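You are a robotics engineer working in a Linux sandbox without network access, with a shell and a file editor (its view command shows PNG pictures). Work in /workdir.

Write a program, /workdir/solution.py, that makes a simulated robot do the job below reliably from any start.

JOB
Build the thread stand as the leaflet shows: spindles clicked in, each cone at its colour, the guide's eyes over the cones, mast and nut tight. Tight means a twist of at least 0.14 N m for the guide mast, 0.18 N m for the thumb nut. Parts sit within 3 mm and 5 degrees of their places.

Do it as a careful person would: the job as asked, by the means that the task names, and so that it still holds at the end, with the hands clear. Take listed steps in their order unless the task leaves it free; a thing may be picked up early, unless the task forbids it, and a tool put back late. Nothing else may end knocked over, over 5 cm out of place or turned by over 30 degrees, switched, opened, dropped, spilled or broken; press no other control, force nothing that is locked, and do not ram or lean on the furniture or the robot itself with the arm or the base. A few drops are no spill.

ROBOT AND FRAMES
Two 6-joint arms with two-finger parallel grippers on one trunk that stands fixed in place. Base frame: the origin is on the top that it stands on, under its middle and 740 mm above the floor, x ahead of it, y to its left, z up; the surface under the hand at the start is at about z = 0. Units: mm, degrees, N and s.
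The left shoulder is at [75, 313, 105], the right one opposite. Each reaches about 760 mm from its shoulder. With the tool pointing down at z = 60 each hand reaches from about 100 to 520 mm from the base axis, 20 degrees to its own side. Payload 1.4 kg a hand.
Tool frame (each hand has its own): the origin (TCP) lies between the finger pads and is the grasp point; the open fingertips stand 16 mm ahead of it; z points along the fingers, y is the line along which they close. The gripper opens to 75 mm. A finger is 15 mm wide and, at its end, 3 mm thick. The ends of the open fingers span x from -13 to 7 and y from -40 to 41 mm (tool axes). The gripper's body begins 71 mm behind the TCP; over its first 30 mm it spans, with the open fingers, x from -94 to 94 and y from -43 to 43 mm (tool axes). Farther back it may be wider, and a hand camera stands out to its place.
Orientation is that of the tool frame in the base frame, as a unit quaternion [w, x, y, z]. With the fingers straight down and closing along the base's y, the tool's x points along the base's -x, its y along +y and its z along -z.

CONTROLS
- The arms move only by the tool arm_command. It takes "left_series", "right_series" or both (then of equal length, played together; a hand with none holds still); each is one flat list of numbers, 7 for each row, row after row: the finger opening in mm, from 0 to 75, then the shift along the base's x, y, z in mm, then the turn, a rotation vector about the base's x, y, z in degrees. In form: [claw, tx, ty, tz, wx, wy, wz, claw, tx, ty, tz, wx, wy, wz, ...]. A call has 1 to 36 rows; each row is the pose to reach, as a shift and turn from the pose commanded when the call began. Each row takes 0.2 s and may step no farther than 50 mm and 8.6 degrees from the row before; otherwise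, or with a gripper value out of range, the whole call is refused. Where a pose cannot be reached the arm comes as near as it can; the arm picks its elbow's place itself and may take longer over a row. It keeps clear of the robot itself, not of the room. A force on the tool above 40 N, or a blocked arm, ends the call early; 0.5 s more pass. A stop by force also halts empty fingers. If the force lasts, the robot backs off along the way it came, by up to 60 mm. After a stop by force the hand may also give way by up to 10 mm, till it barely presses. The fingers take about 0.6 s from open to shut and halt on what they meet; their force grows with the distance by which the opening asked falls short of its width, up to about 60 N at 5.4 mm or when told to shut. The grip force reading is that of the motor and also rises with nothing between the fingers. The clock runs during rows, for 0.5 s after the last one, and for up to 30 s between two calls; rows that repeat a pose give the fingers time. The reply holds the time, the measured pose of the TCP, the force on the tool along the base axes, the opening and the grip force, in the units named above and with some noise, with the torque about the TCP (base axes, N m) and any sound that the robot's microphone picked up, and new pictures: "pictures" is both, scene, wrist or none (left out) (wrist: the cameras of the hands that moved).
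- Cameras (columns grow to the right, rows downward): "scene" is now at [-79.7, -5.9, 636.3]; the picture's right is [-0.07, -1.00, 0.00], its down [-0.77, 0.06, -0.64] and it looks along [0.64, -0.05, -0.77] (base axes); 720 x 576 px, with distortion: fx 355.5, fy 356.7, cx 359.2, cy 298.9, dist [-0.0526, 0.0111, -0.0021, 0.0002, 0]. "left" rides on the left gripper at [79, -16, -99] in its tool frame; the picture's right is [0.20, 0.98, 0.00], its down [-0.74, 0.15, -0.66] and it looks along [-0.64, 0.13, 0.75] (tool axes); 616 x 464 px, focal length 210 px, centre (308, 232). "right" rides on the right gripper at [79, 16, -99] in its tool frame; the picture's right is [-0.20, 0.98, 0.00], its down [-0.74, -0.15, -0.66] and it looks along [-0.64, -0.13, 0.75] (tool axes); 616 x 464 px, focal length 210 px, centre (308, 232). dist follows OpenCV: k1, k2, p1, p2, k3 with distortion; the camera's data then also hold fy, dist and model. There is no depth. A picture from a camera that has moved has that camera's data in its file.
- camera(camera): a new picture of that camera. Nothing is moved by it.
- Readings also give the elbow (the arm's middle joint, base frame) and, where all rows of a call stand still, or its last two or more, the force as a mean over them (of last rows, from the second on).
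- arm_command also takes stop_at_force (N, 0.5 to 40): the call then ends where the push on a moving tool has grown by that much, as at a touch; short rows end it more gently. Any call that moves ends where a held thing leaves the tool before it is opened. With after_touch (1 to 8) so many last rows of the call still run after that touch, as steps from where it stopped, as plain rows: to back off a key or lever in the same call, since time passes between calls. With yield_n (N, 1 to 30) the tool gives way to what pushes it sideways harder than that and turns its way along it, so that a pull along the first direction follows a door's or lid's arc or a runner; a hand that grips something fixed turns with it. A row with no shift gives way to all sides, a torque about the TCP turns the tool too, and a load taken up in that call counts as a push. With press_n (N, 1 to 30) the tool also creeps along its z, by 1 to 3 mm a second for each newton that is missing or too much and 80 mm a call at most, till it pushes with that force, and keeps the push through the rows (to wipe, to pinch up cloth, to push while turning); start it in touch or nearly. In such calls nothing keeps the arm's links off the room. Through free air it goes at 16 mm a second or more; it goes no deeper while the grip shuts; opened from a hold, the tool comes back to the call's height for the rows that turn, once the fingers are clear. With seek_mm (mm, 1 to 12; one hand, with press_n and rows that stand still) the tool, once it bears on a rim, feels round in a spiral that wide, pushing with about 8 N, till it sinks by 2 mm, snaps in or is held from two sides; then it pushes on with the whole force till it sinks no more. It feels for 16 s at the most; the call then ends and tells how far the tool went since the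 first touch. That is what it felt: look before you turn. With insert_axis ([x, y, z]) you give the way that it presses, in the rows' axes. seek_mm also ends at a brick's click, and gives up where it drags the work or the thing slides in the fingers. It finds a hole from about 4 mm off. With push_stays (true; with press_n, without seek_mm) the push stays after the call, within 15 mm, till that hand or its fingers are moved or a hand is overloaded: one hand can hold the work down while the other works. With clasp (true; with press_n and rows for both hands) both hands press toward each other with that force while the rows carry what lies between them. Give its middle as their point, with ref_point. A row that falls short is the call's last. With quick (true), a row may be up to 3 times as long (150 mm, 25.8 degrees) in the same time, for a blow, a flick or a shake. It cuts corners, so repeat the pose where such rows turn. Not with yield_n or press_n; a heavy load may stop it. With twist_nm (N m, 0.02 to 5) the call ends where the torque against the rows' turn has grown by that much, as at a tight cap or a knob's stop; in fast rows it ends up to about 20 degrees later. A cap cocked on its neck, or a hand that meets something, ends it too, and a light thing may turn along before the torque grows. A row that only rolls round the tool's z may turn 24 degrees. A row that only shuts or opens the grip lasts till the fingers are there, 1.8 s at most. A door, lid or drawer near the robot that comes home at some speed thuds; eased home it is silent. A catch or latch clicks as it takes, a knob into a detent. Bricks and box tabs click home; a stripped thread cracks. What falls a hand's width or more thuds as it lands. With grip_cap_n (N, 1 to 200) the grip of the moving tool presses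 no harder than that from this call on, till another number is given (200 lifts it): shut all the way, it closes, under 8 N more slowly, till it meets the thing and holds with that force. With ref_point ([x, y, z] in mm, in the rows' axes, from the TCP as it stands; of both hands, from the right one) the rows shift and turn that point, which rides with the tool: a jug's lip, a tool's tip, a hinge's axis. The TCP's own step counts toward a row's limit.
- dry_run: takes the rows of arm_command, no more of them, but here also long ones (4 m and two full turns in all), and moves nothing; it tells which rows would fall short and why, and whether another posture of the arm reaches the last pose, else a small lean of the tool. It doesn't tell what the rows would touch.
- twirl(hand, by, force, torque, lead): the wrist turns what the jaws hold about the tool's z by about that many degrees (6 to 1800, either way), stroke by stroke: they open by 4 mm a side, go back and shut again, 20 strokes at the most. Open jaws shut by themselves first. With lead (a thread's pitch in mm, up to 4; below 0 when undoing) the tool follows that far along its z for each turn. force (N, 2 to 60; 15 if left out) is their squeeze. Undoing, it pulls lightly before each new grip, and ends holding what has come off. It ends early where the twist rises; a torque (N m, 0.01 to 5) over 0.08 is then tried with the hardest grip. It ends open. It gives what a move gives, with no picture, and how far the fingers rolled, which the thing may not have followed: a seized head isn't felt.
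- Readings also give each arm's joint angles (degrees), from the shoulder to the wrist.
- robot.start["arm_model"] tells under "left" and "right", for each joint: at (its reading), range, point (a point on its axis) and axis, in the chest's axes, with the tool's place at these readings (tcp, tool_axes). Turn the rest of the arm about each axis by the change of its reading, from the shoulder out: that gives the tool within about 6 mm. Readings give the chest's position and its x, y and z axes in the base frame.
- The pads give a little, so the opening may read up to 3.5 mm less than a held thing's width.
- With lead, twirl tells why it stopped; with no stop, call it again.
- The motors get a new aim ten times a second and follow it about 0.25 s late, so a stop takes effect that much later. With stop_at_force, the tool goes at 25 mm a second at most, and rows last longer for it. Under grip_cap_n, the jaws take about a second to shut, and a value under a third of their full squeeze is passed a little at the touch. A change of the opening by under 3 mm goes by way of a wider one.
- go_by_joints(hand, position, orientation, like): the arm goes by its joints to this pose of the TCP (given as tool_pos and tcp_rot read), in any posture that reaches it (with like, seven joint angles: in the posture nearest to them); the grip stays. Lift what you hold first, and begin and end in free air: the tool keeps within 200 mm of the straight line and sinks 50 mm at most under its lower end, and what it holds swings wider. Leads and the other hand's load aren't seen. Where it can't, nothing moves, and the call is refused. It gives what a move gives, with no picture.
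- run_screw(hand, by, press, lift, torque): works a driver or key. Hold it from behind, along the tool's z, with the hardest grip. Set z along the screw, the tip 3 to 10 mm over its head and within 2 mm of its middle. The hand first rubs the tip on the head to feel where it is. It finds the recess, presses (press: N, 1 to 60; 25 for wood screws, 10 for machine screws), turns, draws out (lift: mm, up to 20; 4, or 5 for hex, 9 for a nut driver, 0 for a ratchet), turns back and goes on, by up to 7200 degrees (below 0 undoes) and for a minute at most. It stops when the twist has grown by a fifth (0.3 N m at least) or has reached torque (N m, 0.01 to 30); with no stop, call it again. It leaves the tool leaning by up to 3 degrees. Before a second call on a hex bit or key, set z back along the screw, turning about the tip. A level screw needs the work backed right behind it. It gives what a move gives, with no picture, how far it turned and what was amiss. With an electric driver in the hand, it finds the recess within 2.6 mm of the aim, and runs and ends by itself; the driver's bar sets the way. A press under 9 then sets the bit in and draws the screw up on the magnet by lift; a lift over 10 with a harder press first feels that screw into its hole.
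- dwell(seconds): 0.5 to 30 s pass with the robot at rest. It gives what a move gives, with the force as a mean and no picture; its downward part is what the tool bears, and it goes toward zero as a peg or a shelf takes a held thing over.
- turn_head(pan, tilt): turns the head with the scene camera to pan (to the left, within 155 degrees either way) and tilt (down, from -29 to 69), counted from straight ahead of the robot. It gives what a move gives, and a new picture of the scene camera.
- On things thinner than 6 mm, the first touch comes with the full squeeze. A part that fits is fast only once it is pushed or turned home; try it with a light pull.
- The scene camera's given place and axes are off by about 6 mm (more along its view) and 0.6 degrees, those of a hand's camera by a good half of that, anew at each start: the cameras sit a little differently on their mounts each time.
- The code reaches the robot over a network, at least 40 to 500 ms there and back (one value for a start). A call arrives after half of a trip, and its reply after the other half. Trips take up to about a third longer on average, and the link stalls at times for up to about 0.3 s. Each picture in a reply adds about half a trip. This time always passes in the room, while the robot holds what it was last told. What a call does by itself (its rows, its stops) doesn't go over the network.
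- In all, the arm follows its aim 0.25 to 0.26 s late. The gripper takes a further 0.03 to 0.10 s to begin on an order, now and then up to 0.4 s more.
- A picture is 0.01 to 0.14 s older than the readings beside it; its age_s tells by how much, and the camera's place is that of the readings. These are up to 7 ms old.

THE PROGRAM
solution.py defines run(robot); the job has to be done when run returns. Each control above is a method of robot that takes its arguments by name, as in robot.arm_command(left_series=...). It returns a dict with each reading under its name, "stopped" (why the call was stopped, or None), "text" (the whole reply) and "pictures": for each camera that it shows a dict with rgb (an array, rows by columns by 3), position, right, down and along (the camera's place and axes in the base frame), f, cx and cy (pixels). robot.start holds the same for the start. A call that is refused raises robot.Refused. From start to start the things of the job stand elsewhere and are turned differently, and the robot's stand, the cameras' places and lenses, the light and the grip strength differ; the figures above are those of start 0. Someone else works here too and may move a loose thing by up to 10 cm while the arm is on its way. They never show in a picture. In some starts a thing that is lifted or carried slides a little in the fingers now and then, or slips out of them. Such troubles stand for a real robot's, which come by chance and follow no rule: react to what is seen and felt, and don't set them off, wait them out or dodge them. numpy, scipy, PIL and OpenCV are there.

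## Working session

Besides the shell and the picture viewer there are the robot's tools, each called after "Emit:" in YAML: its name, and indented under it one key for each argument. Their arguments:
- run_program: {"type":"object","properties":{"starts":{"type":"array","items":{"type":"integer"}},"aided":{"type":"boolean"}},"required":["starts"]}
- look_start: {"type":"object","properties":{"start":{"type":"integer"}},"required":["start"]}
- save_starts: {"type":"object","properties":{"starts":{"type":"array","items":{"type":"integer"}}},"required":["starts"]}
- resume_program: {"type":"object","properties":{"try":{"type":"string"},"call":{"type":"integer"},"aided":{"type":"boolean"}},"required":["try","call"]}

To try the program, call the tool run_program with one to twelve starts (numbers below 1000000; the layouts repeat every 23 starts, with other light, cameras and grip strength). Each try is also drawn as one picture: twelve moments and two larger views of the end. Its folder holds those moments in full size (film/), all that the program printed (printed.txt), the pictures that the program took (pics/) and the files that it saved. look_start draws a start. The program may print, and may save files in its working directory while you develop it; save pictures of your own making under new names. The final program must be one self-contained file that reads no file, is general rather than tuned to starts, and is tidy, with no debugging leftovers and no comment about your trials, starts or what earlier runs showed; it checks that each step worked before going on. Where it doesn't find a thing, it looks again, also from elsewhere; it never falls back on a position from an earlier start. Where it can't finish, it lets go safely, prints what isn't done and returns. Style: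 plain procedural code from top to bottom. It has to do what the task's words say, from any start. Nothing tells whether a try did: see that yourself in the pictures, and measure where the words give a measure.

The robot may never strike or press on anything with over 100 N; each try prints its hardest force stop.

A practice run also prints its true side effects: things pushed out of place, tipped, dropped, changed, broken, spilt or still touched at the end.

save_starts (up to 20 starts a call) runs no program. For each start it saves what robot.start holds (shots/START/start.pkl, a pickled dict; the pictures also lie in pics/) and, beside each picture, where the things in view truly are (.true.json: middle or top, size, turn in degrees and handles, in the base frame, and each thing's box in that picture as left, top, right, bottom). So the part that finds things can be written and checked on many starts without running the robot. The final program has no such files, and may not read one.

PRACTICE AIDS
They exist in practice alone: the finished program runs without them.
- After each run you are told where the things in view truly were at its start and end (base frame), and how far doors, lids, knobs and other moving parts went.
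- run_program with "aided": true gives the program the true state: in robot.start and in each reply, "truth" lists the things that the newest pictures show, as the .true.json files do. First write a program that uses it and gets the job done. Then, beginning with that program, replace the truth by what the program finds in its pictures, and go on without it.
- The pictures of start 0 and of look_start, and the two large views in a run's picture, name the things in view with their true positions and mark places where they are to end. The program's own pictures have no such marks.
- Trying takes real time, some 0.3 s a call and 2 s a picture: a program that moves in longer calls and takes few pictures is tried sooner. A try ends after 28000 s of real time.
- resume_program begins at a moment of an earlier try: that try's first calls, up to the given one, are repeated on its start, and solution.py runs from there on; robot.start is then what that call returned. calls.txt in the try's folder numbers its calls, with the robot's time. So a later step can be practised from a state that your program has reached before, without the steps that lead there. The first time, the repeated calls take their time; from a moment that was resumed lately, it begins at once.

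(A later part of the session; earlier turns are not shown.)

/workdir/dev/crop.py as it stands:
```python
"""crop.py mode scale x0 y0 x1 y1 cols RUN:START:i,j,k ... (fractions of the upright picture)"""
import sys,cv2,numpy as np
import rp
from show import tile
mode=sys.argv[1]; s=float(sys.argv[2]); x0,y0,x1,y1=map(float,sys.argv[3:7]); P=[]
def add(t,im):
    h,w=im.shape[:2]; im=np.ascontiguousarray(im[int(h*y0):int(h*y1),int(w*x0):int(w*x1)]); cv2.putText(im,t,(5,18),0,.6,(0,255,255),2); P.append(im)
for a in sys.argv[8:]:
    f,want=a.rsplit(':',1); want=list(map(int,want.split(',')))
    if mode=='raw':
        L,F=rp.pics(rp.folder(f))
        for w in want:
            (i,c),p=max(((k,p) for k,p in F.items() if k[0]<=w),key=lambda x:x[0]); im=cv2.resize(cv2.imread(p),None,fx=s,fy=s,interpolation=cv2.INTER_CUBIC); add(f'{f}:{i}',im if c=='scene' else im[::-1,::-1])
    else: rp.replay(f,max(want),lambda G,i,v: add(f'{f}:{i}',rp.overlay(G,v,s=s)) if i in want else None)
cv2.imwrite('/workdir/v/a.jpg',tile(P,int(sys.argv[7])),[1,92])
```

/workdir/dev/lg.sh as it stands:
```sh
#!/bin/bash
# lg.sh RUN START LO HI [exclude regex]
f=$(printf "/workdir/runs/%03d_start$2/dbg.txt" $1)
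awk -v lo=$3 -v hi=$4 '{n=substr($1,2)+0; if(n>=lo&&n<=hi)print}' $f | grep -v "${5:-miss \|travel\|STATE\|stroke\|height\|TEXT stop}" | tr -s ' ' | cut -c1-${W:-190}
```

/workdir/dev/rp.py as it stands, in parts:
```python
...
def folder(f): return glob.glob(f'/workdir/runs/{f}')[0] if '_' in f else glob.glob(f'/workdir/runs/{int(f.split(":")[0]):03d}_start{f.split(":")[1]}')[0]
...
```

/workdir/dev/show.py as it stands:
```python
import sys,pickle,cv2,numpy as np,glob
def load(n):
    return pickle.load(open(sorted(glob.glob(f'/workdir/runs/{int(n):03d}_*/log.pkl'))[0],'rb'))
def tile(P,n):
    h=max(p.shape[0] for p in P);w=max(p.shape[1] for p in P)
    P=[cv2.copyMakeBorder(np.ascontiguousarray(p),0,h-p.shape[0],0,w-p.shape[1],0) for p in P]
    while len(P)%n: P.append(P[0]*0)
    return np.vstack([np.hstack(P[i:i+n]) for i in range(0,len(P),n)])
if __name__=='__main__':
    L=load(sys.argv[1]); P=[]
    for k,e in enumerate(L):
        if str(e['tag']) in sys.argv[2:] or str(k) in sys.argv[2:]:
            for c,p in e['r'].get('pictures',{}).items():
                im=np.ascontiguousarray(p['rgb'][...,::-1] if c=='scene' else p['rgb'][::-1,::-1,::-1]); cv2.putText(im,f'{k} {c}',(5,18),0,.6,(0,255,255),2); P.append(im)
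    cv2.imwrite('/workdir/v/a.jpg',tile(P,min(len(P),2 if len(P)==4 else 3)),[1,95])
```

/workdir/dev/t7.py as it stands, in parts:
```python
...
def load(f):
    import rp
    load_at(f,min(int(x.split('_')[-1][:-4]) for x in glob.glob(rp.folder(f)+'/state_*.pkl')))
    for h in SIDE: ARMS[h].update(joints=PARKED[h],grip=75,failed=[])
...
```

Emit:
run_program:
  starts: [184,186,187,189,190,196,198,201,203,204,206,191]
  aided: true

```text
start 184: the program ran to its end; ended at 2117 s after 987 calls; force stops 0; side effects: none; picture: runs/024_start184/film.png
truly, at the start (base frame, mm): felt pad middle [177.0, 162.0, 5.0], turned -60.0 degrees; cone adapter middle [363.0, 368.0, 17.0], turned -119.0 degrees; red overlock cone middle [565.0, -216.0, 53.0], turned 169.0 degrees; felt pad middle [279.0, 229.0, 5.0], turned -56.0 degrees; cone adapter middle [436.0, 359.0, 17.0], turned 91.0 degrees; blue overlock cone middle [396.0, -340.0, 53.0], turned -42.0 degrees; felt pad middle [514.0, 158.0, 5.0], turned 83.0 degrees; cone adapter middle [521.0, 513.0, 17.0], turned -22.0 degrees; yellow overlock cone middle [535.0, -307.0, 53.0], turned 134.0 degrees; felt pad middle [399.0, 257.0, 5.0], turned 137.0 degrees; cone adapter middle [347.0, 444.0, 17.0], turned 1.0 degrees; green overlock cone middle [444.0, -235.0, 53.0], turned 74.0 degrees; thread guide middle [202.0, -180.0, 8.0], turned -75.0 degrees; spindle middle [501.0, 382.0, 62.0], turned -91.0 degrees; spindle middle [500.0, 338.0, 62.0], turned -91.0 degrees; spindle middle [499.0, 294.0, 62.0], turned -91.0 degrees
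truly, at the end (base frame, mm): felt pad middle [298.0, -5.0, 22.0], turned -91.0 degrees; red overlock cone middle [569.0, -217.0, 53.0], turned 174.0 degrees; felt pad middle [279.0, 229.0, 5.0], turned -56.0 degrees; cone adapter middle [436.0, 359.0, 17.0], turned 91.0 degrees; blue overlock cone middle [396.0, -340.0, 53.0], turned -42.0 degrees; felt pad middle [514.0, 158.0, 5.0], turned 83.0 degrees; cone adapter middle [521.0, 513.0, 17.0], turned -22.0 degrees; yellow overlock cone middle [299.0, 107.0, 80.0], turned 104.0 degrees; felt pad middle [298.0, 107.0, 22.0], turned 123.0 degrees; green overlock cone middle [298.0, -4.0, 80.0], turned 131.0 degrees; thread guide middle [353.0, 50.0, 190.0], turned -90.0 degrees; spindle middle [501.0, 382.0, 62.0], turned -92.0 degrees; spindle middle [499.0, 338.0, 62.0], turned -92.0 degrees; guide mast middle [354.0, 50.0, 113.0], turned 163.0 degrees; thumb nut middle [356.0, 19.0, 29.0], turned 77.0 degrees
seats [3 2]
Done: mast.
Trying again, as practice drop of spindle 1.
Done: spindles.
Done: felt pads.
Trying again, as the adapter is not where it was.
Trying again, as practice drop of adapter 0.
Done: adapters.
Trying again, as practice drop of green.
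Done: cones.
Trying again, as practice drop of guide.
Done: guide.
Trying again, as practice drop of nut.
Trying again, as no nut is to be found.
Trying again, as no nut is to be found.
Trying again, as no nut is to be found.
Trying again, as there is no way to get hold of the nut.
GAVE UP nut too many calls
Done: thumb nut.
calls 988 cpu 256 real 3143

start 186: the program ran to its end; ended at 1829 s after 835 calls; force stops 0; side effects: none; picture: runs/024_start186/film.png
truly, at the start (base frame, mm): felt pad middle [462.0, 187.0, 5.0], turned 173.0 degrees; cone adapter middle [280.0, 459.0, 17.0], turned 159.0 degrees; red overlock cone middle [478.0, -203.0, 53.0], turned -64.0 degrees; felt pad middle [220.0, 568.0, 5.0], turned 63.0 degrees; cone adapter middle [138.0, 239.0, 17.0], turned -142.0 degrees; blue overlock cone middle [343.0, -410.0, 53.0], turned 88.0 degrees; felt pad middle [224.0, 278.0, 5.0], turned 6.0 degrees; cone adapter middle [277.0, 348.0, 17.0], turned 103.0 degrees; yellow overlock cone middle [625.0, -269.0, 53.0], turned -153.0 degrees; felt pad middle [534.0, 447.0, 5.0], turned -164.0 degrees; cone adapter middle [171.0, 449.0, 17.0], turned -111.0 degrees; green overlock cone middle [489.0, -16.0, 53.0], turned -95.0 degrees; thread guide middle [210.0, -104.0, 8.0], turned -76.0 degrees; spindle middle [402.0, 428.0, 62.0], turned -77.0 degrees; spindle middle [412.0, 385.0, 62.0], turned -77.0 degrees; spindle middle [421.0, 342.0, 62.0], turned -77.0 degrees
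truly, at the end (base frame, mm): felt pad middle [360.0, 44.0, 22.0], turned 179.0 degrees; red overlock cone middle [478.0, -203.0, 53.0], turned -64.0 degrees; felt pad middle [247.0, 156.0, 22.0], turned 7.0 degrees; cone adapter middle [138.0, 239.0, 17.0], turned -142.0 degrees; blue overlock cone middle [359.0, 42.0, 80.0], turned 177.0 degrees; felt pad middle [224.0, 278.0, 5.0], turned 6.0 degrees; yellow overlock cone middle [247.0, 155.0, 80.0], turned -117.0 degrees; felt pad middle [534.0, 447.0, 5.0], turned -164.0 degrees; cone adapter middle [171.0, 449.0, 17.0], turned -111.0 degrees; green overlock cone middle [489.0, -16.0, 53.0], turned -95.0 degrees; thread guide middle [304.0, 100.0, 190.0], turned 0.0 degrees; spindle middle [402.0, 428.0, 62.0], turned -78.0 degrees; spindle middle [411.0, 385.0, 62.0], turned -78.0 degrees; guide mast middle [304.0, 100.0, 113.0], turned -65.0 degrees; thumb nut middle [304.0, 100.0, 210.0], turned -175.0 degrees
seats [3 1]
Done: mast.
Trying again, as practice drop of spindle 0.
Done: spindles.
Done: felt pads.
Trying again, as practice drop of adapter 3.
Trying again, as the fingers don't get to the adapter.
Trying again, as the fingers don't get to the adapter.
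Done: adapters.
Trying again, as practice drop of yellow.
Done: cones.
Done: guide.
Trying again, as practice drop of nut.
Done: thumb nut.
calls 836 cpu 173 real 3243

start 187: the program ran to its end; ended at 1990 s after 847 calls; force stops 0; side effects: none; picture: runs/024_start187/film.png
truly, at the start (base frame, mm): felt pad middle [382.0, 272.0, 5.0], turned 51.0 degrees; cone adapter middle [488.0, 552.0, 17.0], turned -120.0 degrees; red overlock cone middle [456.0, -178.0, 53.0], turned -129.0 degrees; felt pad middle [160.0, 287.0, 5.0], turned -96.0 degrees; cone adapter middle [227.0, 415.0, 17.0], turned 115.0 degrees; blue overlock cone middle [455.0, -323.0, 53.0], turned 116.0 degrees; felt pad middle [531.0, 40.0, 5.0], turned 65.0 degrees; cone adapter middle [355.0, 498.0, 17.0], turned -164.0 degrees; yellow overlock cone middle [351.0, -428.0, 53.0], turned -73.0 degrees; felt pad middle [628.0, 315.0, 5.0], turned 78.0 degrees; cone adapter middle [359.0, 427.0, 17.0], turned 177.0 degrees; green overlock cone middle [548.0, -100.0, 53.0], turned -26.0 degrees; thread guide middle [263.0, -187.0, 8.0], turned -82.0 degrees; spindle middle [492.0, 391.0, 62.0], turned -85.0 degrees; spindle middle [496.0, 347.0, 62.0], turned -85.0 degrees; spindle middle [500.0, 303.0, 62.0], turned -85.0 degrees
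truly, at the end (base frame, mm): felt pad middle [410.0, 105.0, 22.0], turned -74.0 degrees; cone adapter middle [488.0, 552.0, 17.0], turned -120.0 degrees; red overlock cone middle [410.0, 105.0, 80.0], turned -136.0 degrees; felt pad middle [160.0, 287.0, 5.0], turned -96.0 degrees; cone adapter middle [227.0, 415.0, 17.0], turned 115.0 degrees; blue overlock cone middle [410.0, -7.0, 80.0], turned -51.0 degrees; felt pad middle [410.0, -6.0, 22.0], turned 81.0 degrees; yellow overlock cone middle [351.0, -428.0, 53.0], turned -73.0 degrees; felt pad middle [628.0, 315.0, 5.0], turned 78.0 degrees; green overlock cone middle [548.0, -100.0, 53.0], turned -26.0 degrees; thread guide middle [354.0, 51.0, 190.0], turned -90.0 degrees; spindle middle [499.0, 303.0, 62.0], turned -84.0 degrees; spindle middle [504.0, 259.0, 62.0], turned -84.0 degrees; guide mast middle [354.0, 50.0, 113.0], turned -44.0 degrees; thumb nut middle [354.0, 50.0, 210.0], turned 180.0 degrees
seats [0 1]
Trying again, as the mast needs another grip to be screwed.
Done: mast.
Done: spindles.
Trying again, as practice drop of pad 1.
Done: felt pads.
Done: adapters.
Trying again, as practice drop of red.
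Trying again, as practice drop of blue.
Done: cones.
Trying again, as practice drop of guide.
Done: guide.
Trying again, as practice drop of nut.
Done: thumb nut.
calls 848 cpu 189 real 3563

start 189: the program ran to its end; ended at 1323 s after 597 calls; force stops 0; side effects: ts guide is still touched; picture: runs/024_start189/film.png
truly, at the start (base frame, mm): felt pad middle [538.0, 158.0, 5.0], turned -120.0 degrees; cone adapter middle [294.0, 582.0, 17.0], turned -6.0 degrees; red overlock cone middle [449.0, -240.0, 53.0], turned -71.0 degrees; felt pad middle [183.0, 233.0, 5.0], turned -10.0 degrees; cone adapter middle [423.0, 350.0, 17.0], turned -93.0 degrees; blue overlock cone middle [372.0, -383.0, 53.0], turned 10.0 degrees; felt pad middle [370.0, 285.0, 5.0], turned 12.0 degrees; cone adapter middle [390.0, 453.0, 17.0], turned -133.0 degrees; yellow overlock cone middle [563.0, -254.0, 53.0], turned -17.0 degrees; felt pad middle [491.0, 559.0, 5.0], turned 34.0 degrees; cone adapter middle [310.0, 206.0, 17.0], turned 148.0 degrees; green overlock cone middle [543.0, 16.0, 53.0], turned 55.0 degrees; thread guide middle [244.0, -161.0, 8.0], turned -113.0 degrees; spindle middle [484.0, 386.0, 62.0], turned -90.0 degrees; spindle middle [484.0, 342.0, 62.0], turned -90.0 degrees; spindle middle [484.0, 298.0, 62.0], turned -90.0 degrees
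truly, at the end (base frame, mm): felt pad middle [540.0, 160.0, 5.0], turned -120.0 degrees; red overlock cone middle [410.0, 106.0, 80.0], turned -165.0 degrees; felt pad middle [183.0, 233.0, 5.0], turned -10.0 degrees; cone adapter middle [423.0, 350.0, 17.0], turned -93.0 degrees; blue overlock cone middle [372.0, -383.0, 53.0], turned 10.0 degrees; felt pad middle [410.0, 106.0, 22.0], turned -62.0 degrees; cone adapter middle [390.0, 453.0, 17.0], turned -133.0 degrees; yellow overlock cone middle [563.0, -254.0, 53.0], turned -17.0 degrees; felt pad middle [491.0, 559.0, 5.0], turned 34.0 degrees; cone adapter middle [309.0, 207.0, 17.0], turned 147.0 degrees; green overlock cone middle [543.0, 16.0, 53.0], turned 55.0 degrees; thread guide middle [354.0, 117.0, 58.0], turned 71.0 degrees; spindle middle [484.0, 386.0, 62.0], turned -90.0 degrees; spindle middle [484.0, 342.0, 62.0], turned -90.0 degrees; spindle middle [484.0, 298.0, 62.0], turned -90.0 degrees; spindle middle [410.0, 106.0, 59.0], turned 152.0 degrees
seats [0]
Trying again, as practice drop of mast.
Trying again, as the right arm can't get there.
Done: mast.
Trying again, as practice drop of spindle 0.
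Done: spindles.
Done: felt pads.
Done: adapters.
Trying again, as practice drop of red.
Done: cones.
Trying again, as practice drop of guide.
Trying again, as the guide is held so that it can't be set in place.
Trying again, as there is no place to set the guide down.
Trying again, as the guide is held so that it can't be set in place.
Trying again, as there is no place to set the guide down.
Trying again, as the guide is held so that it can't be set in place.
Trying again, as there is no place to set the guide down.
Trying again, as the guide is held so that it can't be set in place.
Trying again, as there is no place to set the guide down.
Trying again, as the guide is held so that it can't be set in place.
Trying again, as there is no place to set the guide down.
Trying again, as the guide is held so that it can't be set in place.
Trying again, as there is no place to set the guide down.
Trying again, as there is no place to set the guide down.
Trying again, as there is no place to set the guide down.
GAVE UP guide there is no place to set the guide down
Stopped, as gave up. Not done: guide, thumb nut.
calls 598 cpu 318 real 2198

start 190: the program ran to its end; ended at 1356 s after 680 calls; force stops 0; side effects: ts spindle3 is still touched; picture: runs/024_start190/film.png
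truly, at the start (base frame, mm): felt pad middle [40.0, 130.0, 5.0], turned -5.0 degrees; cone adapter middle [272.0, 520.0, 17.0], turned 154.0 degrees; red overlock cone middle [369.0, -131.0, 53.0], turned -153.0 degrees; felt pad middle [160.0, 406.0, 5.0], turned -104.0 degrees; cone adapter middle [483.0, 496.0, 17.0], turned -13.0 degrees; blue overlock cone middle [315.0, -225.0, 53.0], turned -27.0 degrees; felt pad middle [293.0, 379.0, 5.0], turned 88.0 degrees; cone adapter middle [233.0, 457.0, 17.0], turned 157.0 degrees; yellow overlock cone middle [481.0, -221.0, 53.0], turned 137.0 degrees; felt pad middle [413.0, 251.0, 5.0], turned -109.0 degrees; cone adapter middle [260.0, 649.0, 17.0], turned -80.0 degrees; green overlock cone middle [395.0, -27.0, 53.0], turned -179.0 degrees; thread guide middle [147.0, -87.0, 8.0], turned -86.0 degrees; spindle middle [400.0, 485.0, 62.0], turned -99.0 degrees; spindle middle [388.0, 436.0, 62.0], turned -106.0 degrees; spindle middle [386.0, 397.0, 62.0], turned -99.0 degrees
truly, at the end (base frame, mm): felt pad middle [40.0, 130.0, 5.0], turned -5.0 degrees; cone adapter middle [272.0, 520.0, 17.0], turned 154.0 degrees; red overlock cone middle [369.0, -131.0, 53.0], turned -153.0 degrees; cone adapter middle [483.0, 496.0, 17.0], turned -13.0 degrees; blue overlock cone middle [315.0, -225.0, 53.0], turned -27.0 degrees; felt pad middle [286.0, 387.0, 5.0], turned 97.0 degrees; cone adapter middle [233.0, 457.0, 17.0], turned 157.0 degrees; yellow overlock cone middle [481.0, -221.0, 53.0], turned 137.0 degrees; felt pad middle [413.0, 251.0, 5.0], turned -109.0 degrees; green overlock cone middle [398.0, -29.0, 53.0], turned -179.0 degrees; thread guide middle [147.0, -87.0, 8.0], turned -86.0 degrees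; spindle middle [310.0, 94.0, 59.0], turned 149.0 degrees; spindle middle [388.0, 435.0, 62.0], turned -107.0 degrees; spindle middle [386.0, 396.0, 62.0], turned -99.0 degrees; spindle middle [207.0, 88.0, 84.0], turned 84.0 degrees; guide mast middle [254.0, 150.0, 113.0], turned 14.0 degrees
seats [1 2]
Done: mast.
Trying again, as practice drop of spindle 3.
Trying again, as practice drop of spindle 0.
Trying again, as the spindle does not go on.
Trying again, as the spindle does not go on.
GAVE UP spindle too many calls
Stopped, as gave up. Not done: spindles, felt pads, adapters, cones, guide, thumb nut.
calls 681 cpu 172 real 2207

start 196: the program ran to its end; ended at 1784 s after 691 calls; force stops 0; side effects: none; picture: runs/024_start196/film.png
truly, at the start (base frame, mm): felt pad middle [257.0, 204.0, 5.0], turned 57.0 degrees; cone adapter middle [233.0, 286.0, 17.0], turned -164.0 degrees; red overlock cone middle [557.0, -239.0, 53.0], turned -77.0 degrees; felt pad middle [461.0, -9.0, 5.0], turned -18.0 degrees; cone adapter middle [340.0, 409.0, 17.0], turned -115.0 degrees; blue overlock cone middle [299.0, -472.0, 53.0], turned -97.0 degrees; felt pad middle [114.0, 20.0, 5.0], turned 38.0 degrees; cone adapter middle [352.0, 477.0, 17.0], turned 170.0 degrees; yellow overlock cone middle [468.0, -369.0, 53.0], turned 118.0 degrees; felt pad middle [90.0, 164.0, 5.0], turned -176.0 degrees; cone adapter middle [563.0, 348.0, 17.0], turned -26.0 degrees; green overlock cone middle [461.0, -206.0, 53.0], turned -169.0 degrees; thread guide middle [328.0, -225.0, 8.0], turned 96.0 degrees; spindle middle [443.0, 350.0, 62.0], turned -96.0 degrees; spindle middle [439.0, 306.0, 62.0], turned -96.0 degrees; spindle middle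 [434.0, 262.0, 62.0], turned -96.0 degrees
truly, at the end (base frame, mm): felt pad middle [252.0, 210.0, 5.0], turned 54.0 degrees; cone adapter middle [233.0, 286.0, 17.0], turned -164.0 degrees; red overlock cone middle [557.0, -239.0, 53.0], turned -77.0 degrees; felt pad middle [464.0, -9.0, 5.0], turned -19.0 degrees; blue overlock cone middle [299.0, -472.0, 53.0], turned -97.0 degrees; felt pad middle [248.0, 56.0, 22.0], turned 108.0 degrees; cone adapter middle [352.0, 477.0, 17.0], turned 170.0 degrees; yellow overlock cone middle [248.0, 55.0, 80.0], turned -155.0 degrees; felt pad middle [90.0, 164.0, 5.0], turned -176.0 degrees; cone adapter middle [563.0, 348.0, 17.0], turned -26.0 degrees; green overlock cone middle [461.0, -206.0, 53.0], turned -169.0 degrees; thread guide middle [305.0, 0.0, 190.0], turned -179.0 degrees; spindle middle [443.0, 350.0, 62.0], turned -96.0 degrees; spindle middle [438.0, 306.0, 62.0], turned -96.0 degrees; spindle middle [434.0, 262.0, 62.0], turned -96.0 degrees; guide mast middle [304.0, 0.0, 113.0], turned -27.0 degrees
seats [3]
Done: mast.
Trying again, as practice drop of spindle 0.
Done: spindles.
Trying again, as practice drop of pad 0.
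Done: felt pads.
Done: adapters.
Trying again, as practice drop of yellow.
Done: cones.
Done: guide.
Trying again, as practice drop of nut.
Trying again, as the nut is not where it was.
Done: thumb nut.
calls 692 cpu 181 real 2941

start 198: the program ran to its end; ended at 1483 s after 626 calls; force stops 0; side effects: none; picture: runs/024_start198/film.png
truly, at the start (base frame, mm): felt pad middle [273.0, 583.0, 5.0], turned -79.0 degrees; cone adapter middle [616.0, 445.0, 17.0], turned 136.0 degrees; red overlock cone middle [379.0, -250.0, 53.0], turned 179.0 degrees; felt pad middle [329.0, 474.0, 5.0], turned -51.0 degrees; cone adapter middle [474.0, 238.0, 17.0], turned -40.0 degrees; blue overlock cone middle [469.0, -423.0, 53.0], turned 106.0 degrees; felt pad middle [269.0, 262.0, 5.0], turned -1.0 degrees; cone adapter middle [223.0, 448.0, 17.0], turned 160.0 degrees; yellow overlock cone middle [569.0, -277.0, 53.0], turned 51.0 degrees; felt pad middle [253.0, 360.0, 5.0], turned 142.0 degrees; cone adapter middle [502.0, 360.0, 17.0], turned -166.0 degrees; green overlock cone middle [471.0, -153.0, 53.0], turned 178.0 degrees; thread guide middle [141.0, -80.0, 8.0], turned 96.0 degrees; spindle middle [421.0, 447.0, 62.0], turned -94.0 degrees; spindle middle [418.0, 403.0, 62.0], turned -94.0 degrees; spindle middle [414.0, 352.0, 62.0], turned -98.0 degrees
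truly, at the end (base frame, mm): felt pad middle [410.0, -7.0, 22.0], turned -139.0 degrees; cone adapter middle [616.0, 445.0, 17.0], turned 136.0 degrees; red overlock cone middle [379.0, -250.0, 53.0], turned 179.0 degrees; felt pad middle [329.0, 474.0, 5.0], turned -51.0 degrees; blue overlock cone middle [410.0, -8.0, 80.0], turned -172.0 degrees; felt pad middle [269.0, 262.0, 5.0], turned -1.0 degrees; cone adapter middle [223.0, 448.0, 17.0], turned 160.0 degrees; yellow overlock cone middle [569.0, -277.0, 53.0], turned 51.0 degrees; felt pad middle [253.0, 360.0, 5.0], turned 142.0 degrees; cone adapter middle [502.0, 360.0, 17.0], turned -166.0 degrees; green overlock cone middle [471.0, -153.0, 53.0], turned 178.0 degrees; thread guide middle [354.0, 50.0, 190.0], turned -179.0 degrees; spindle middle [418.0, 403.0, 62.0], turned -95.0 degrees; spindle middle [414.0, 352.0, 62.0], turned -99.0 degrees; spindle middle [411.0, 315.0, 62.0], turned -95.0 degrees; guide mast middle [354.0, 50.0, 113.0], turned -144.0 degrees
seats [1]
Done: mast.
Trying again, as practice drop of spindle 3.
Done: spindles.
Done: felt pads.
Trying again, as practice drop of adapter 0.
Done: adapters.
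Trying again, as practice drop of blue.
Done: cones.
Done: guide.
Trying again, as practice drop of nut.
Trying again, as the nut is not where it was.
Trying again, as there is no clear way for the left arm.
Trying again, as there is no clear way for the left arm.
Trying again, as there is no clear way for the left arm.
Trying again, as there is no clear way for the left arm.
Trying again, as there is no clear way for the left arm.
Trying again, as there is no clear way for the left arm.
Trying again, as there is no clear way for the left arm.
Trying again, as there is no clear way for the left arm.
Trying again, as there is no clear way for the left arm.
Trying again, as there is no clear way for the left arm.
GAVE UP nut the nut could not be put in its place
Done: thumb nut.
calls 627 cpu 174 real 2177

start 201: the program ran to its end; ended at 1931 s after 767 calls; force stops 0; side effects: none; picture: runs/024_start201/film.png
truly, at the start (base frame, mm): felt pad middle [243.0, 357.0, 5.0], turned 126.0 degrees; cone adapter middle [331.0, 476.0, 17.0], turned -145.0 degrees; red overlock cone middle [603.0, -165.0, 53.0], turned 161.0 degrees; cone adapter middle [208.0, 581.0, 17.0], turned 170.0 degrees; blue overlock cone middle [447.0, -129.0, 53.0], turned 105.0 degrees; felt pad middle [527.0, 100.0, 5.0], turned -19.0 degrees; cone adapter middle [318.0, 603.0, 17.0], turned -56.0 degrees; yellow overlock cone middle [543.0, -260.0, 53.0], turned -83.0 degrees; felt pad middle [541.0, 191.0, 5.0], turned -124.0 degrees; cone adapter middle [401.0, 466.0, 17.0], turned -6.0 degrees; green overlock cone middle [544.0, -11.0, 53.0], turned 43.0 degrees; thread guide middle [304.0, -96.0, 8.0], turned -97.0 degrees; spindle middle [475.0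, 478.0, 62.0], turned -92.0 degrees; spindle middle [473.0, 434.0, 62.0], turned -92.0 degrees; spindle middle [472.0, 390.0, 62.0], turned -92.0 degrees; spindle middle [470.0, 346.0, 62.0], turned -92.0 degrees
truly, at the end (base frame, mm): felt pad middle [243.0, 357.0, 5.0], turned 126.0 degrees; cone adapter middle [331.0, 476.0, 17.0], turned -145.0 degrees; red overlock cone middle [603.0, -165.0, 53.0], turned 161.0 degrees; felt pad middle [113.0, 412.0, 5.0], turned 4.0 degrees; cone adapter middle [208.0, 581.0, 17.0], turned 170.0 degrees; blue overlock cone middle [447.0, -129.0, 53.0], turned 105.0 degrees; felt pad middle [566.0, 153.0, 5.0], turned -17.0 degrees; yellow overlock cone middle [543.0, -260.0, 53.0], turned -83.0 degrees; felt pad middle [298.0, 44.0, 22.0], turned -78.0 degrees; cone adapter middle [401.0, 466.0, 17.0], turned -6.0 degrees; green overlock cone middle [298.0, 45.0, 80.0], turned -11.0 degrees; thread guide middle [354.0, 101.0, 190.0], turned -89.0 degrees; spindle middle [475.0, 478.0, 62.0], turned -93.0 degrees; spindle middle [473.0, 434.0, 62.0], turned -93.0 degrees; spindle middle [471.0, 390.0, 62.0], turned -93.0 degrees; guide mast middle [354.0, 100.0, 113.0], turned 170.0 degrees
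seats [2]
Done: mast.
Trying again, as practice drop of spindle 0.
Done: spindles.
Done: felt pads.
Done: adapters.
Trying again, as practice drop of green.
Done: cones.
Done: guide.
Trying again, as practice drop of nut.
Trying again, as no nut is to be found.
Trying again, as no nut is to be found.
Trying again, as no nut is to be found.
GAVE UP nut too many calls
Done: thumb nut.
calls 768 cpu 165 real 2705

start 203: the program ran to its end; ended at 1516 s after 667 calls; force stops 0; side effects: none; picture: runs/024_start203/film.png
truly, at the start (base frame, mm): felt pad middle [463.0, 312.0, 5.0], turned -92.0 degrees; cone adapter middle [158.0, 316.0, 17.0], turned 35.0 degrees; red overlock cone middle [404.0, -139.0, 53.0], turned -107.0 degrees; felt pad middle [519.0, 656.0, 5.0], turned -8.0 degrees; cone adapter middle [272.0, 387.0, 17.0], turned -59.0 degrees; blue overlock cone middle [316.0, -220.0, 53.0], turned 46.0 degrees; felt pad middle [281.0, 470.0, 5.0], turned 139.0 degrees; cone adapter middle [360.0, 472.0, 17.0], turned 100.0 degrees; yellow overlock cone middle [501.0, -251.0, 53.0], turned 152.0 degrees; felt pad middle [172.0, 420.0, 5.0], turned -115.0 degrees; cone adapter middle [509.0, 477.0, 17.0], turned -92.0 degrees; green overlock cone middle [399.0, -43.0, 53.0], turned -110.0 degrees; thread guide middle [230.0, -16.0, 8.0], turned 34.0 degrees; spindle middle [429.0, 540.0, 62.0], turned -86.0 degrees; spindle middle [433.0, 496.0, 62.0], turned -86.0 degrees; spindle middle [436.0, 453.0, 62.0], turned -86.0 degrees
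truly, at the end (base frame, mm): felt pad middle [463.0, 312.0, 5.0], turned -92.0 degrees; cone adapter middle [158.0, 316.0, 17.0], turned 35.0 degrees; red overlock cone middle [404.0, -139.0, 53.0], turned -107.0 degrees; felt pad middle [519.0, 656.0, 5.0], turned -8.0 degrees; blue overlock cone middle [360.0, 146.0, 80.0], turned 108.0 degrees; felt pad middle [360.0, 145.0, 22.0], turned 95.0 degrees; cone adapter middle [360.0, 472.0, 17.0], turned 100.0 degrees; yellow overlock cone middle [501.0, -251.0, 53.0], turned 152.0 degrees; felt pad middle [172.0, 420.0, 5.0], turned -115.0 degrees; cone adapter middle [509.0, 477.0, 17.0], turned -92.0 degrees; green overlock cone middle [399.0, -43.0, 53.0], turned -110.0 degrees; thread guide middle [210.0, 534.0, 8.0], turned 134.0 degrees; spindle middle [433.0, 496.0, 62.0], turned -85.0 degrees; spindle middle [436.0, 453.0, 62.0], turned -85.0 degrees; spindle middle [440.0, 409.0, 62.0], turned -85.0 degrees; guide mast middle [304.0, 200.0, 113.0], turned -129.0 degrees
seats [1]
Done: mast.
Trying again, as practice drop of spindle 3.
Done: spindles.
Done: felt pads.
Done: adapters.
Trying again, as practice drop of blue.
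Done: cones.
Trying again, as practice drop of guide.
Trying again, as the guide is held so that it can't be set in place.
Trying again, as the guide is not where it was.
Trying again, as the guide does not go on.
Trying again, as the guide is not where it was.
GAVE UP guide too many calls
Stopped, as gave up. Not done: guide, thumb nut.
calls 668 cpu 249 real 2337

start 204: the program ran to its end; ended at 1479 s after 704 calls; force stops 0; side effects: none; picture: runs/024_start204/film.png
truly, at the start (base frame, mm): felt pad middle [274.0, 685.0, 5.0], turned -116.0 degrees; cone adapter middle [503.0, 410.0, 17.0], turned 160.0 degrees; red overlock cone middle [515.0, 4.0, 53.0], turned 163.0 degrees; felt pad middle [142.0, 565.0, 5.0], turned -94.0 degrees; cone adapter middle [307.0, 574.0, 17.0], turned -66.0 degrees; blue overlock cone middle [391.0, -166.0, 53.0], turned 108.0 degrees; felt pad middle [544.0, 645.0, 5.0], turned -156.0 degrees; cone adapter middle [393.0, 563.0, 17.0], turned -129.0 degrees; yellow overlock cone middle [401.0, -64.0, 53.0], turned 180.0 degrees; felt pad middle [482.0, 235.0, 5.0], turned 74.0 degrees; cone adapter middle [144.0, 360.0, 17.0], turned 51.0 degrees; green overlock cone middle [482.0, 91.0, 53.0], turned -154.0 degrees; thread guide middle [277.0, -45.0, 8.0], turned -98.0 degrees; spindle middle [435.0, 483.0, 62.0], turned -90.0 degrees; spindle middle [434.0, 439.0, 62.0], turned -90.0 degrees; spindle middle [434.0, 395.0, 62.0], turned -90.0 degrees
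truly, at the end (base frame, mm): felt pad middle [248.0, 255.0, 22.0], turned 136.0 degrees; cone adapter middle [503.0, 410.0, 17.0], turned 160.0 degrees; red overlock cone middle [515.0, 4.0, 53.0], turned 163.0 degrees; felt pad middle [142.0, 565.0, 5.0], turned -94.0 degrees; blue overlock cone middle [391.0, -166.0, 53.0], turned 108.0 degrees; felt pad middle [544.0, 645.0, 5.0], turned -156.0 degrees; cone adapter middle [393.0, 563.0, 17.0], turned -129.0 degrees; yellow overlock cone middle [248.0, 257.0, 80.0], turned -73.0 degrees; felt pad middle [482.0, 235.0, 5.0], turned 74.0 degrees; cone adapter middle [144.0, 360.0, 17.0], turned 51.0 degrees; green overlock cone middle [482.0, 91.0, 53.0], turned -154.0 degrees; thread guide middle [304.0, 200.0, 190.0], turned -99.0 degrees; spindle middle [434.0, 483.0, 62.0], turned -91.0 degrees; spindle middle [434.0, 439.0, 62.0], turned -91.0 degrees; spindle middle [433.0, 395.0, 62.0], turned -91.0 degrees; guide mast middle [304.0, 200.0, 113.0], turned 19.0 degrees
seats [3]
Done: mast.
Done: spindles.
Trying again, as practice drop of pad 1.
Done: felt pads.
Done: adapters.
Trying again, as practice drop of yellow.
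Trying again, as the yellow has shifted in the fingers.
Done: cones.
Done: guide.
Trying again, as practice drop of nut.
Trying again, as the fingers missed the nut.
Trying again, as no nut is to be found.
Trying again, as no nut is to be found.
Trying again, as no nut is to be found.
GAVE UP nut too many calls
Done: thumb nut.
calls 705 cpu 122 real 2060

start 206: the program ran to its end; ended at 3145 s after 1229 calls; force stops 0; side effects: none; picture: runs/024_start206/film.png
truly, at the start (base frame, mm): felt pad middle [150.0, 152.0, 5.0], turned -137.0 degrees; cone adapter middle [522.0, 213.0, 17.0], turned 5.0 degrees; red overlock cone middle [423.0, -118.0, 53.0], turned 116.0 degrees; felt pad middle [623.0, 372.0, 5.0], turned -11.0 degrees; cone adapter middle [318.0, 567.0, 17.0], turned 11.0 degrees; blue overlock cone middle [338.0, -311.0, 53.0], turned 121.0 degrees; felt pad middle [169.0, 250.0, 5.0], turned 29.0 degrees; cone adapter middle [379.0, 579.0, 17.0], turned 179.0 degrees; yellow overlock cone middle [436.0, -325.0, 53.0], turned 127.0 degrees; felt pad middle [291.0, 468.0, 5.0], turned -125.0 degrees; cone adapter middle [463.0, 663.0, 17.0], turned 29.0 degrees; green overlock cone middle [511.0, 7.0, 53.0], turned -152.0 degrees; thread guide middle [258.0, -76.0, 8.0], turned -102.0 degrees; spindle middle [464.0, 503.0, 62.0], turned -85.0 degrees; spindle middle [468.0, 459.0, 62.0], turned -85.0 degrees; spindle middle [472.0, 415.0, 62.0], turned -85.0 degrees
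truly, at the end (base frame, mm): felt pad middle [299.0, 94.0, 22.0], turned 178.0 degrees; cone adapter middle [522.0, 213.0, 17.0], turned 5.0 degrees; red overlock cone middle [410.0, 206.0, 80.0], turned 91.0 degrees; felt pad middle [623.0, 372.0, 5.0], turned -11.0 degrees; blue overlock cone middle [338.0, -311.0, 53.0], turned 121.0 degrees; felt pad middle [169.0, 250.0, 5.0], turned 29.0 degrees; yellow overlock cone middle [436.0, -325.0, 53.0], turned 127.0 degrees; felt pad middle [411.0, 206.0, 22.0], turned -155.0 degrees; cone adapter middle [463.0, 663.0, 17.0], turned 29.0 degrees; green overlock cone middle [297.0, 93.0, 80.0], turned -120.0 degrees; thread guide middle [357.0, 112.0, 25.0], turned -88.0 degrees; spindle middle [464.0, 503.0, 62.0], turned -85.0 degrees; spindle middle [467.0, 459.0, 62.0], turned -85.0 degrees; spindle middle [410.0, 206.0, 59.0], turned -62.0 degrees; guide mast middle [354.0, 150.0, 113.0], turned -152.0 degrees; thumb nut middle [145.0, -141.0, 12.0], turned -77.0 degrees
seats [0 2]
Trying again, as the right arm was stopped: stopped in row 9 (right hand): the held thing left the tool; the commanded pose is now the measured one.
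Trying again, as practice drop of mast.
Done: mast.
Trying again, as practice drop of spindle 0.
Trying again, as practice drop of spindle 1.
Done: spindles.
Done: felt pads.
Trying again, as the left arm was stopped: stopped in row 8 (left hand): the held thing left the tool; the commanded pose is now the measured one.
Trying again, as practice drop of adapter 2.
Done: adapters.
Trying again, as practice drop of red.
Trying again, as the left arm was stopped: stopped in row 18 (left hand): the held thing left the tool; the commanded pose is now the measured one.
Trying again, as practice drop of green.
Done: cones.
Trying again, as practice drop of guide.
Trying again, as no guide is to be found.
Trying again, as no guide is to be found.
Trying again, as no guide is to be found.
Trying again, as there is no way to get hold of the guide.
GAVE UP guide too many calls
Stopped, as gave up. Not done: guide, thumb nut.
calls 1230 cpu 560 real 4275

start 191: the program ran to its end; ended at 1736 s after 692 calls; force stops 0; side effects: none; picture: runs/024_start191/film.png
truly, at the start (base frame, mm): cone adapter middle [307.0, 301.0, 17.0], turned -91.0 degrees; red overlock cone middle [443.0, -343.0, 53.0], turned -23.0 degrees; felt pad middle [172.0, 303.0, 5.0], turned 62.0 degrees; cone adapter middle [333.0, 223.0, 17.0], turned 115.0 degrees; blue overlock cone middle [429.0, -443.0, 53.0], turned -116.0 degrees; felt pad middle [181.0, 33.0, 5.0], turned -2.0 degrees; cone adapter middle [444.0, 439.0, 17.0], turned -175.0 degrees; yellow overlock cone middle [518.0, -484.0, 53.0], turned 60.0 degrees; felt pad middle [547.0, 34.0, 5.0], turned -44.0 degrees; cone adapter middle [570.0, 304.0, 17.0], turned -35.0 degrees; green overlock cone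 middle [475.0, -225.0, 53.0], turned 142.0 degrees; thread guide middle [308.0, -288.0, 8.0], turned -100.0 degrees; spindle middle [447.0, 234.0, 62.0], turned -89.0 degrees; spindle middle [447.0, 190.0, 62.0], turned -89.0 degrees; spindle middle [448.0, 146.0, 62.0], turned -89.0 degrees; spindle middle [449.0, 102.0, 62.0], turned -89.0 degrees
truly, at the end (base frame, mm): felt pad middle [206.0, 418.0, 5.0], turned 3.0 degrees; cone adapter middle [307.0, 301.0, 17.0], turned -91.0 degrees; red overlock cone middle [409.0, 6.0, 80.0], turned 11.0 degrees; felt pad middle [172.0, 303.0, 5.0], turned 62.0 degrees; cone adapter middle [297.0, -106.0, 44.0], turned 102.0 degrees; blue overlock cone middle [429.0, -443.0, 53.0], turned -116.0 degrees; felt pad middle [410.0, 6.0, 22.0], turned -62.0 degrees; yellow overlock cone middle [518.0, -484.0, 53.0], turned 60.0 degrees; felt pad middle [297.0, -106.0, 22.0], turned -73.0 degrees; cone adapter middle [570.0, 304.0, 17.0], turned -35.0 degrees; green overlock cone middle [297.0, -106.0, 80.0], turned 170.0 degrees; thread guide middle [355.0, -50.0, 190.0], turned -90.0 degrees; spindle middle [447.0, 190.0, 62.0], turned -89.0 degrees; spindle middle [448.0, 146.0, 62.0], turned -89.0 degrees; spindle middle [298.0, -106.0, 59.0], turned -90.0 degrees; guide mast middle [354.0, -50.0, 113.0], turned 22.0 degrees
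seats [2 0]
Trying again, as practice drop of mast.
Done: mast.
Done: spindles.
Done: felt pads.
Done: adapters.
Trying again, as practice drop of red.
Done: cones.
Done: guide.
Trying again, as practice drop of nut.
Done: thumb nut.
calls 693 cpu 265 real 3067
```

```bash
cd /workdir/dev; export OMP_NUM_THREADS=1 OPENBLAS_NUM_THREADS=1; cat > tr.py <<'E'
"""tr.py RUN:START word from : truth of a thing whenever it changes"""
import sys,pickle,rp
L=pickle.load(open(rp.folder(sys.argv[1])+'/log.pkl','rb')); last=None; seen=[]
for i,e in enumerate(L):
    if i<int(sys.argv[3]) or not e['r']: continue
    t=e['r'].get('truth') or []
    if isinstance(t,dict): t=[x for v in t.values() for x in v]
    for x in t:
        if sys.argv[2] in str(x.get('name',x.get('what',x))):
            k=str({a:b for a,b in x.items() if a in('middle','turn','turned','size','turn_deg')})
            if k!=last: print('   seen in',seen[:40]) if seen else 0; print(i,k); seen=[]
            seen.append(f"{i}{next(iter(e['r']['pictures']),'-')[0]}"); last=k
print('   seen in',' '.join(s for s in seen if s[-1]!='-')[:300])
E
for s in 184 198 201 204 196; do n=$(grep "DROPPING nut" ../runs/024_start$s/dbg.txt); echo "== $s $n"; i=$(echo $n | sed 's/^\[\([0-9]*\)\].*/\1/'); python3 tr.py 24:$s nut $i | cut -c1-330 | head -14; sed -n '/DROPPING nut/,$p' ../runs/024_start$s/dbg.txt | grep "True\|TROUBLE\|PLAN\|SWING\|gap\|PLACED" | cut -c1-200 | head -16; done
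```

```text
== 184 [651] DROPPING nut 20 28 [359.66  53.67 219.73]
651 {'size': [30.0, 30.0, 23.0]}
   seen in 654r 655s 658s 664l 667l 670l 673l 676l 679l 683s 684s 685s 686s 687s 688s 689s 690s 694r 701l 708r 712s 713s 714s 715s 716s 717s 718s 721l 727r 734l 741r 745s 746s 747s 748s 749s 750s 751s 754l 757l 760l 766r 772l 775l 781r 784r 789l 792l 797r 800r 803s 806s 807s 808s 809s 810s 811s 812s 813s 814s 
[652] TROUBLE practice drop of nut
[664] PLACED nut -1 [0. 0. 0.] 0.00 0.00
[667] PLACED nut -2 [0. 0. 0.] 0.00 0.00
[670] PLACED nut -3 [0. 0. 0.] 0.00 0.00
[673] PLACED nut -1 [0. 0. 5.] 0.00 0.00
[676] PLACED nut -2 [0. 0. 5.] 0.00 0.00
[679] PLACED nut -3 [0. 0. 5.] 0.00 0.00
[685] find nut scene True (0.89, 0.52, 359, 23, 30, 62, -123) (0.86, 0.43, 362, 21, 30, 62, -176) (0.81, 0.4, 357, 19, 32, 90, 126)
[721] find nut left True (0.99, 0.54, 360, 20, 30, 62, 122) (0.88, 0.5, 362, 26, 30, 62, -168) (0.87, 0.45, 357, 24, 29, 0, 16)
[800] TROUBLE no nut is to be found
[869] TROUBLE no nut is to be found
[938] TROUBLE no nut is to be found
[961] find nut left True (0.79, 0.36, 357, 24, 29, 0, 35) (0.73, 0.36, 360, 20, 30, 62, 126) (0.72, 0.34, 362, 26, 30, 62, -161)
[981] find nut right True (0.85, 0.41, 354, 21, 29, 0, 157) (0.69, 0.38, 356, 16, 30, 62, 78) (0.68, 0.35, 361, 28, 32, 90, -141)
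[981] TROUBLE there is no way to get hold of the nut
== 198 [491] DROPPING nut 8 23 [ 401.13 -160.65  268.56]
491 {'size': [30.0, 30.0, 23.0]}
   seen in 494r 543s
[492] TROUBLE practice drop of nut
[501] find nut scene True (0.99, 0.63, 210, -413, 15, 90, 115) (0.91, 0.6, 208, -416, 13, 62, 98) (0.85, 0.59, 209, -409, 13, 62, -157)
[512] find nut right True (0.96, 0.54, 210, -416, 15, 90, 115) (0.66, 0.4, 212, -412, 13, 62, -124) (0.65, 0.36, 216, -409, 15, 90, -65)
[512] PLAN nut right 8.59 -55.00 [ 211.68 -426.92   15.11] [ 302.  -160.    15.1]
[521] gap 28.10 [-0.29 -0.02 -0.32]
[523]   SWING nut [np.float64(1.27), np.float64(1.47), np.float64(1.32), np.float64(1.38), np.float64(1.45)]
[534] PLAN nut left 3.35 55.00 [ 300.19 -158.7    15.1 ] [  0.   0. 181.]
[540] find nut left True (1.03, 0.64, 287, -156, 13, 62, -179) (0.78, 0.51, 285, -154, 13, 62, -58) (0.77, 0.51, 287, -158, 13, 62, 75)
[540] TROUBLE the nut is not where it was
[553] TROUBLE there is no clear way for the left arm
[561] TROUBLE there is no clear way for the left arm
[569] TROUBLE there is no clear way for the left arm
[577] TROUBLE there is no clear way for the left arm
[585] TROUBLE there is no clear way for the left arm
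[593] TROUBLE there is no clear way for the left arm
[601] TROUBLE there is no clear way for the left arm
== 201 [464] DROPPING nut 15 23 [355.57 103.28 230.36]
464 {'size': [30.0, 30.0, 23.0]}
   seen in 
[465] TROUBLE practice drop of nut
[477] PLACED nut 0 [0. 0. 0.] 0.00 0.00
[480] PLACED nut 0 [0. 0. 0.] 0.00 0.00
[483] PLACED nut 0 [0. 0. 0.] 0.00 0.00
[486] PLACED nut 0 [0. 0. 5.] 0.00 0.00
[489] PLACED nut 0 [0. 0. 5.] 0.00 0.00
[492] PLACED nut 0 [0. 0. 5.] 0.00 0.00
[496] find nut scene True (1.04, 0.56, 386, 39, 30, 62, 152) (0.88, 0.46, 379, 39, 32, 90, 22) (0.87, 0.47, 383, 39, 32, 90, 137)
[498] find pad 0 scene True (1.05, 0.57, 567, 150, 5, 0, -30)
[525] find nut scene True (1.03, 0.54, 386, 39, 30, 62, 155) (0.95, 0.46, 385, 46, 30, 62, -134) (0.86, 0.37, 378, 43, 32, 90, -1)
[600] TROUBLE no nut is to be found
[620] find nut scene True (0.95, 0.46, 386, 39, 30, 62, 153) (0.78, 0.38, 387, 40, 32, 90, 128) (0.69, 0.29, 385, 43, 32, 90, -135)
[693] TROUBLE no nut is to be found
[762] TROUBLE no nut is to be found
== 204 [372] DROPPING nut 16 22 [305.56 198.85 225.12]
438 {'size': [30.0, 30.0, 23.0]}
   seen in 438s 439s 446s 447s 524s 525s 532s 533s 610s 611s 618s 619s
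[373] TROUBLE practice drop of nut
[382] PLACED nut 0 [0. 0. 0.] 0.00 0.00
[385] PLACED nut 0 [0. 0. 0.] 0.00 0.00
[388] PLACED nut 0 [0. 0. 0.] 0.00 0.00
[391] PLACED nut 0 [0. 0. 5.] 0.00 0.00
[394] PLACED nut 1 [ 0.37 -3.91  3.41] 25.61 -1.68
[397] PLACED nut 1 [ 0.37 -3.91  3.41] 25.61 -1.68
[408] TROUBLE the fingers missed the nut
[417] PLACED nut 0 [0. 0. 0.] 0.00 0.00
[420] PLACED nut -1 [0. 0. 0.] 0.00 0.00
[423] PLACED nut -1 [0. 0. 0.] 0.00 0.00
[426] PLACED nut 0 [0. 0. 5.] 0.00 0.00
[429] PLACED nut 0 [0. 0. 5.] 0.00 0.00
[432] PLACED nut 0 [0. 0. 5.] 0.00 0.00
[495] TROUBLE no nut is to be found
[503] PLACED nut 0 [0. 0. 0.] 0.00 0.00
== 196 [483] DROPPING nut 11 22 [298.43 -58.69 262.85]
   seen in 
[484] TROUBLE practice drop of nut
[494] find nut scene True (1.11, 0.75, 284, -339, 13, 62, 153) (0.92, 0.65, 276, -336, 15, 90, -3) (0.92, 0.63, 278, -333, 15, 90, -82)
[504] find nut right True (1.05, 0.66, 288, -342, 12, 180, -179) (0.79, 0.53, 288, -341, 5, 39, 170) (0.77, 0.5, 289, -341, 5, 40, -177)
[504] PLAN nut right 14.76 -135.00 [ 285.88 -341.57   24.  ] [ 315.87 -310.17   19.76]
[511] gap 27.80 [-0.05  0.08 -0.66]
[523] PLAN nut right 2.34 55.00 [ 320.14 -318.19   15.1 ] [  0.   0. 181.]
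[526] find nut right True (1.07, 0.66, 315, -310, 13, 62, 120) (0.81, 0.52, 317, -304, 13, 62, -119) (0.79, 0.48, 313, -309, 13, 62, -2)
[526] TROUBLE the nut is not where it was
[543] find nut right True (0.98, 0.58, 317, -311, 13, 64, 117) (0.76, 0.47, 313, -312, 15, 90, 100) (0.68, 0.4, 312, -310, 13, 62, 70)
[543] PLAN nut right 2.83 50.00 [ 321.12 -319.53    7.69] [  0.   0. 181.]
[551] gap 28.60 [-0.19 -0.55  0.05]
[687] PLACED nut 2 [-0.1  -0.03 -1.34] 0.08 0.00
```

```bash
cd /workdir/dev; export OMP_NUM_THREADS=1 OPENBLAS_NUM_THREADS=1; python3 - <<'E'
import pickle
L=pickle.load(open('../runs/024_start184/log.pkl','rb')); print([x for x in L[654]['r']['truth'] if 'nut' in str(x)])
E
sed -i "s/if a in('middle','turn','turned','size','turn_deg')/if a not in('size','name','box','boxes','what','in') and 'box' not in a and not isinstance(b,(dict,str))/" tr.py
for a in 184:651 198:491 201:464 204:372; do python3 tr.py 24:${a%:*} nut ${a#*:} | cut -c1-200 | head -8; done
W=200 ./lg.sh 024 184 683 745 travel; W=200 ./lg.sh 024 201 494 525 travel;  W=200 ./lg.sh 024 198 521 562 miss
```

```text
[{'name': 'thumb nut', 'centre': [356.0, 19.0, 29.0], 'size': [30.0, 30.0, 23.0], 'yaw': 77.0, 'tilt': 0, 'foot_top_z': [17.0, 40.0]}]
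651 {'centre': [356.0, 19.0, 29.0], 'yaw': 77.0, 'tilt': 0, 'foot_top_z': [17.0, 40.0]}
   seen in 654r 655s 658s 664l 667l 670l 673l 676l 679l 683s 684s 685s 686s 687s 688s 689s 690s 694r 701l 708r 712s 713s 714s 715s 716s 717s 718s 721l 727r 734l 741r 745s 746s 747s 748s 749s 750s 751s
491 {'centre': [212.0, -409.0, 15.0], 'yaw': -158.0, 'tilt': 87, 'foot_top_z': [-4.0, 33.0]}
   seen in ['491-']
492 {'centre': [204.0, -412.0, 15.0], 'yaw': -157.0, 'tilt': 90, 'foot_top_z': [-7.0, 36.0]}
   seen in ['492-', '493-', '494r']
543 {'centre': [283.0, -154.0, 13.0], 'yaw': -114.0, 'tilt': 63, 'foot_top_z': [-11.0, 37.0]}
   seen in 543s
464 {'centre': [382.0, 41.0, 29.0], 'yaw': -159.0, 'tilt': 0, 'foot_top_z': [17.0, 40.0]}
   seen in 
438 {'centre': [227.0, 220.0, 32.0], 'yaw': 50.0, 'tilt': 90, 'foot_top_z': [15.0, 49.0]}
   seen in 438s 439s 446s 447s 524s 525s 532s 533s 610s 611s 618s 619sawk: fatal: cannot open file `/workdir/runs/020_start184/dbg.txt' for reading: No such file or directory
awk: fatal: cannot open file `/workdir/runs/020_start201/dbg.txt' for reading: No such file or directory
awk: fatal: cannot open file `/workdir/runs/020_start198/dbg.txt' for reading: No such file or directory
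```

```bash
cd /workdir/dev; python3 crop.py raw 0.9 0.15 0.2 0.85 1 4 24:184:683,694,701,708 24:201:496,507,514,521 24:204:376,394,407,438
```

```text
(no output)
```

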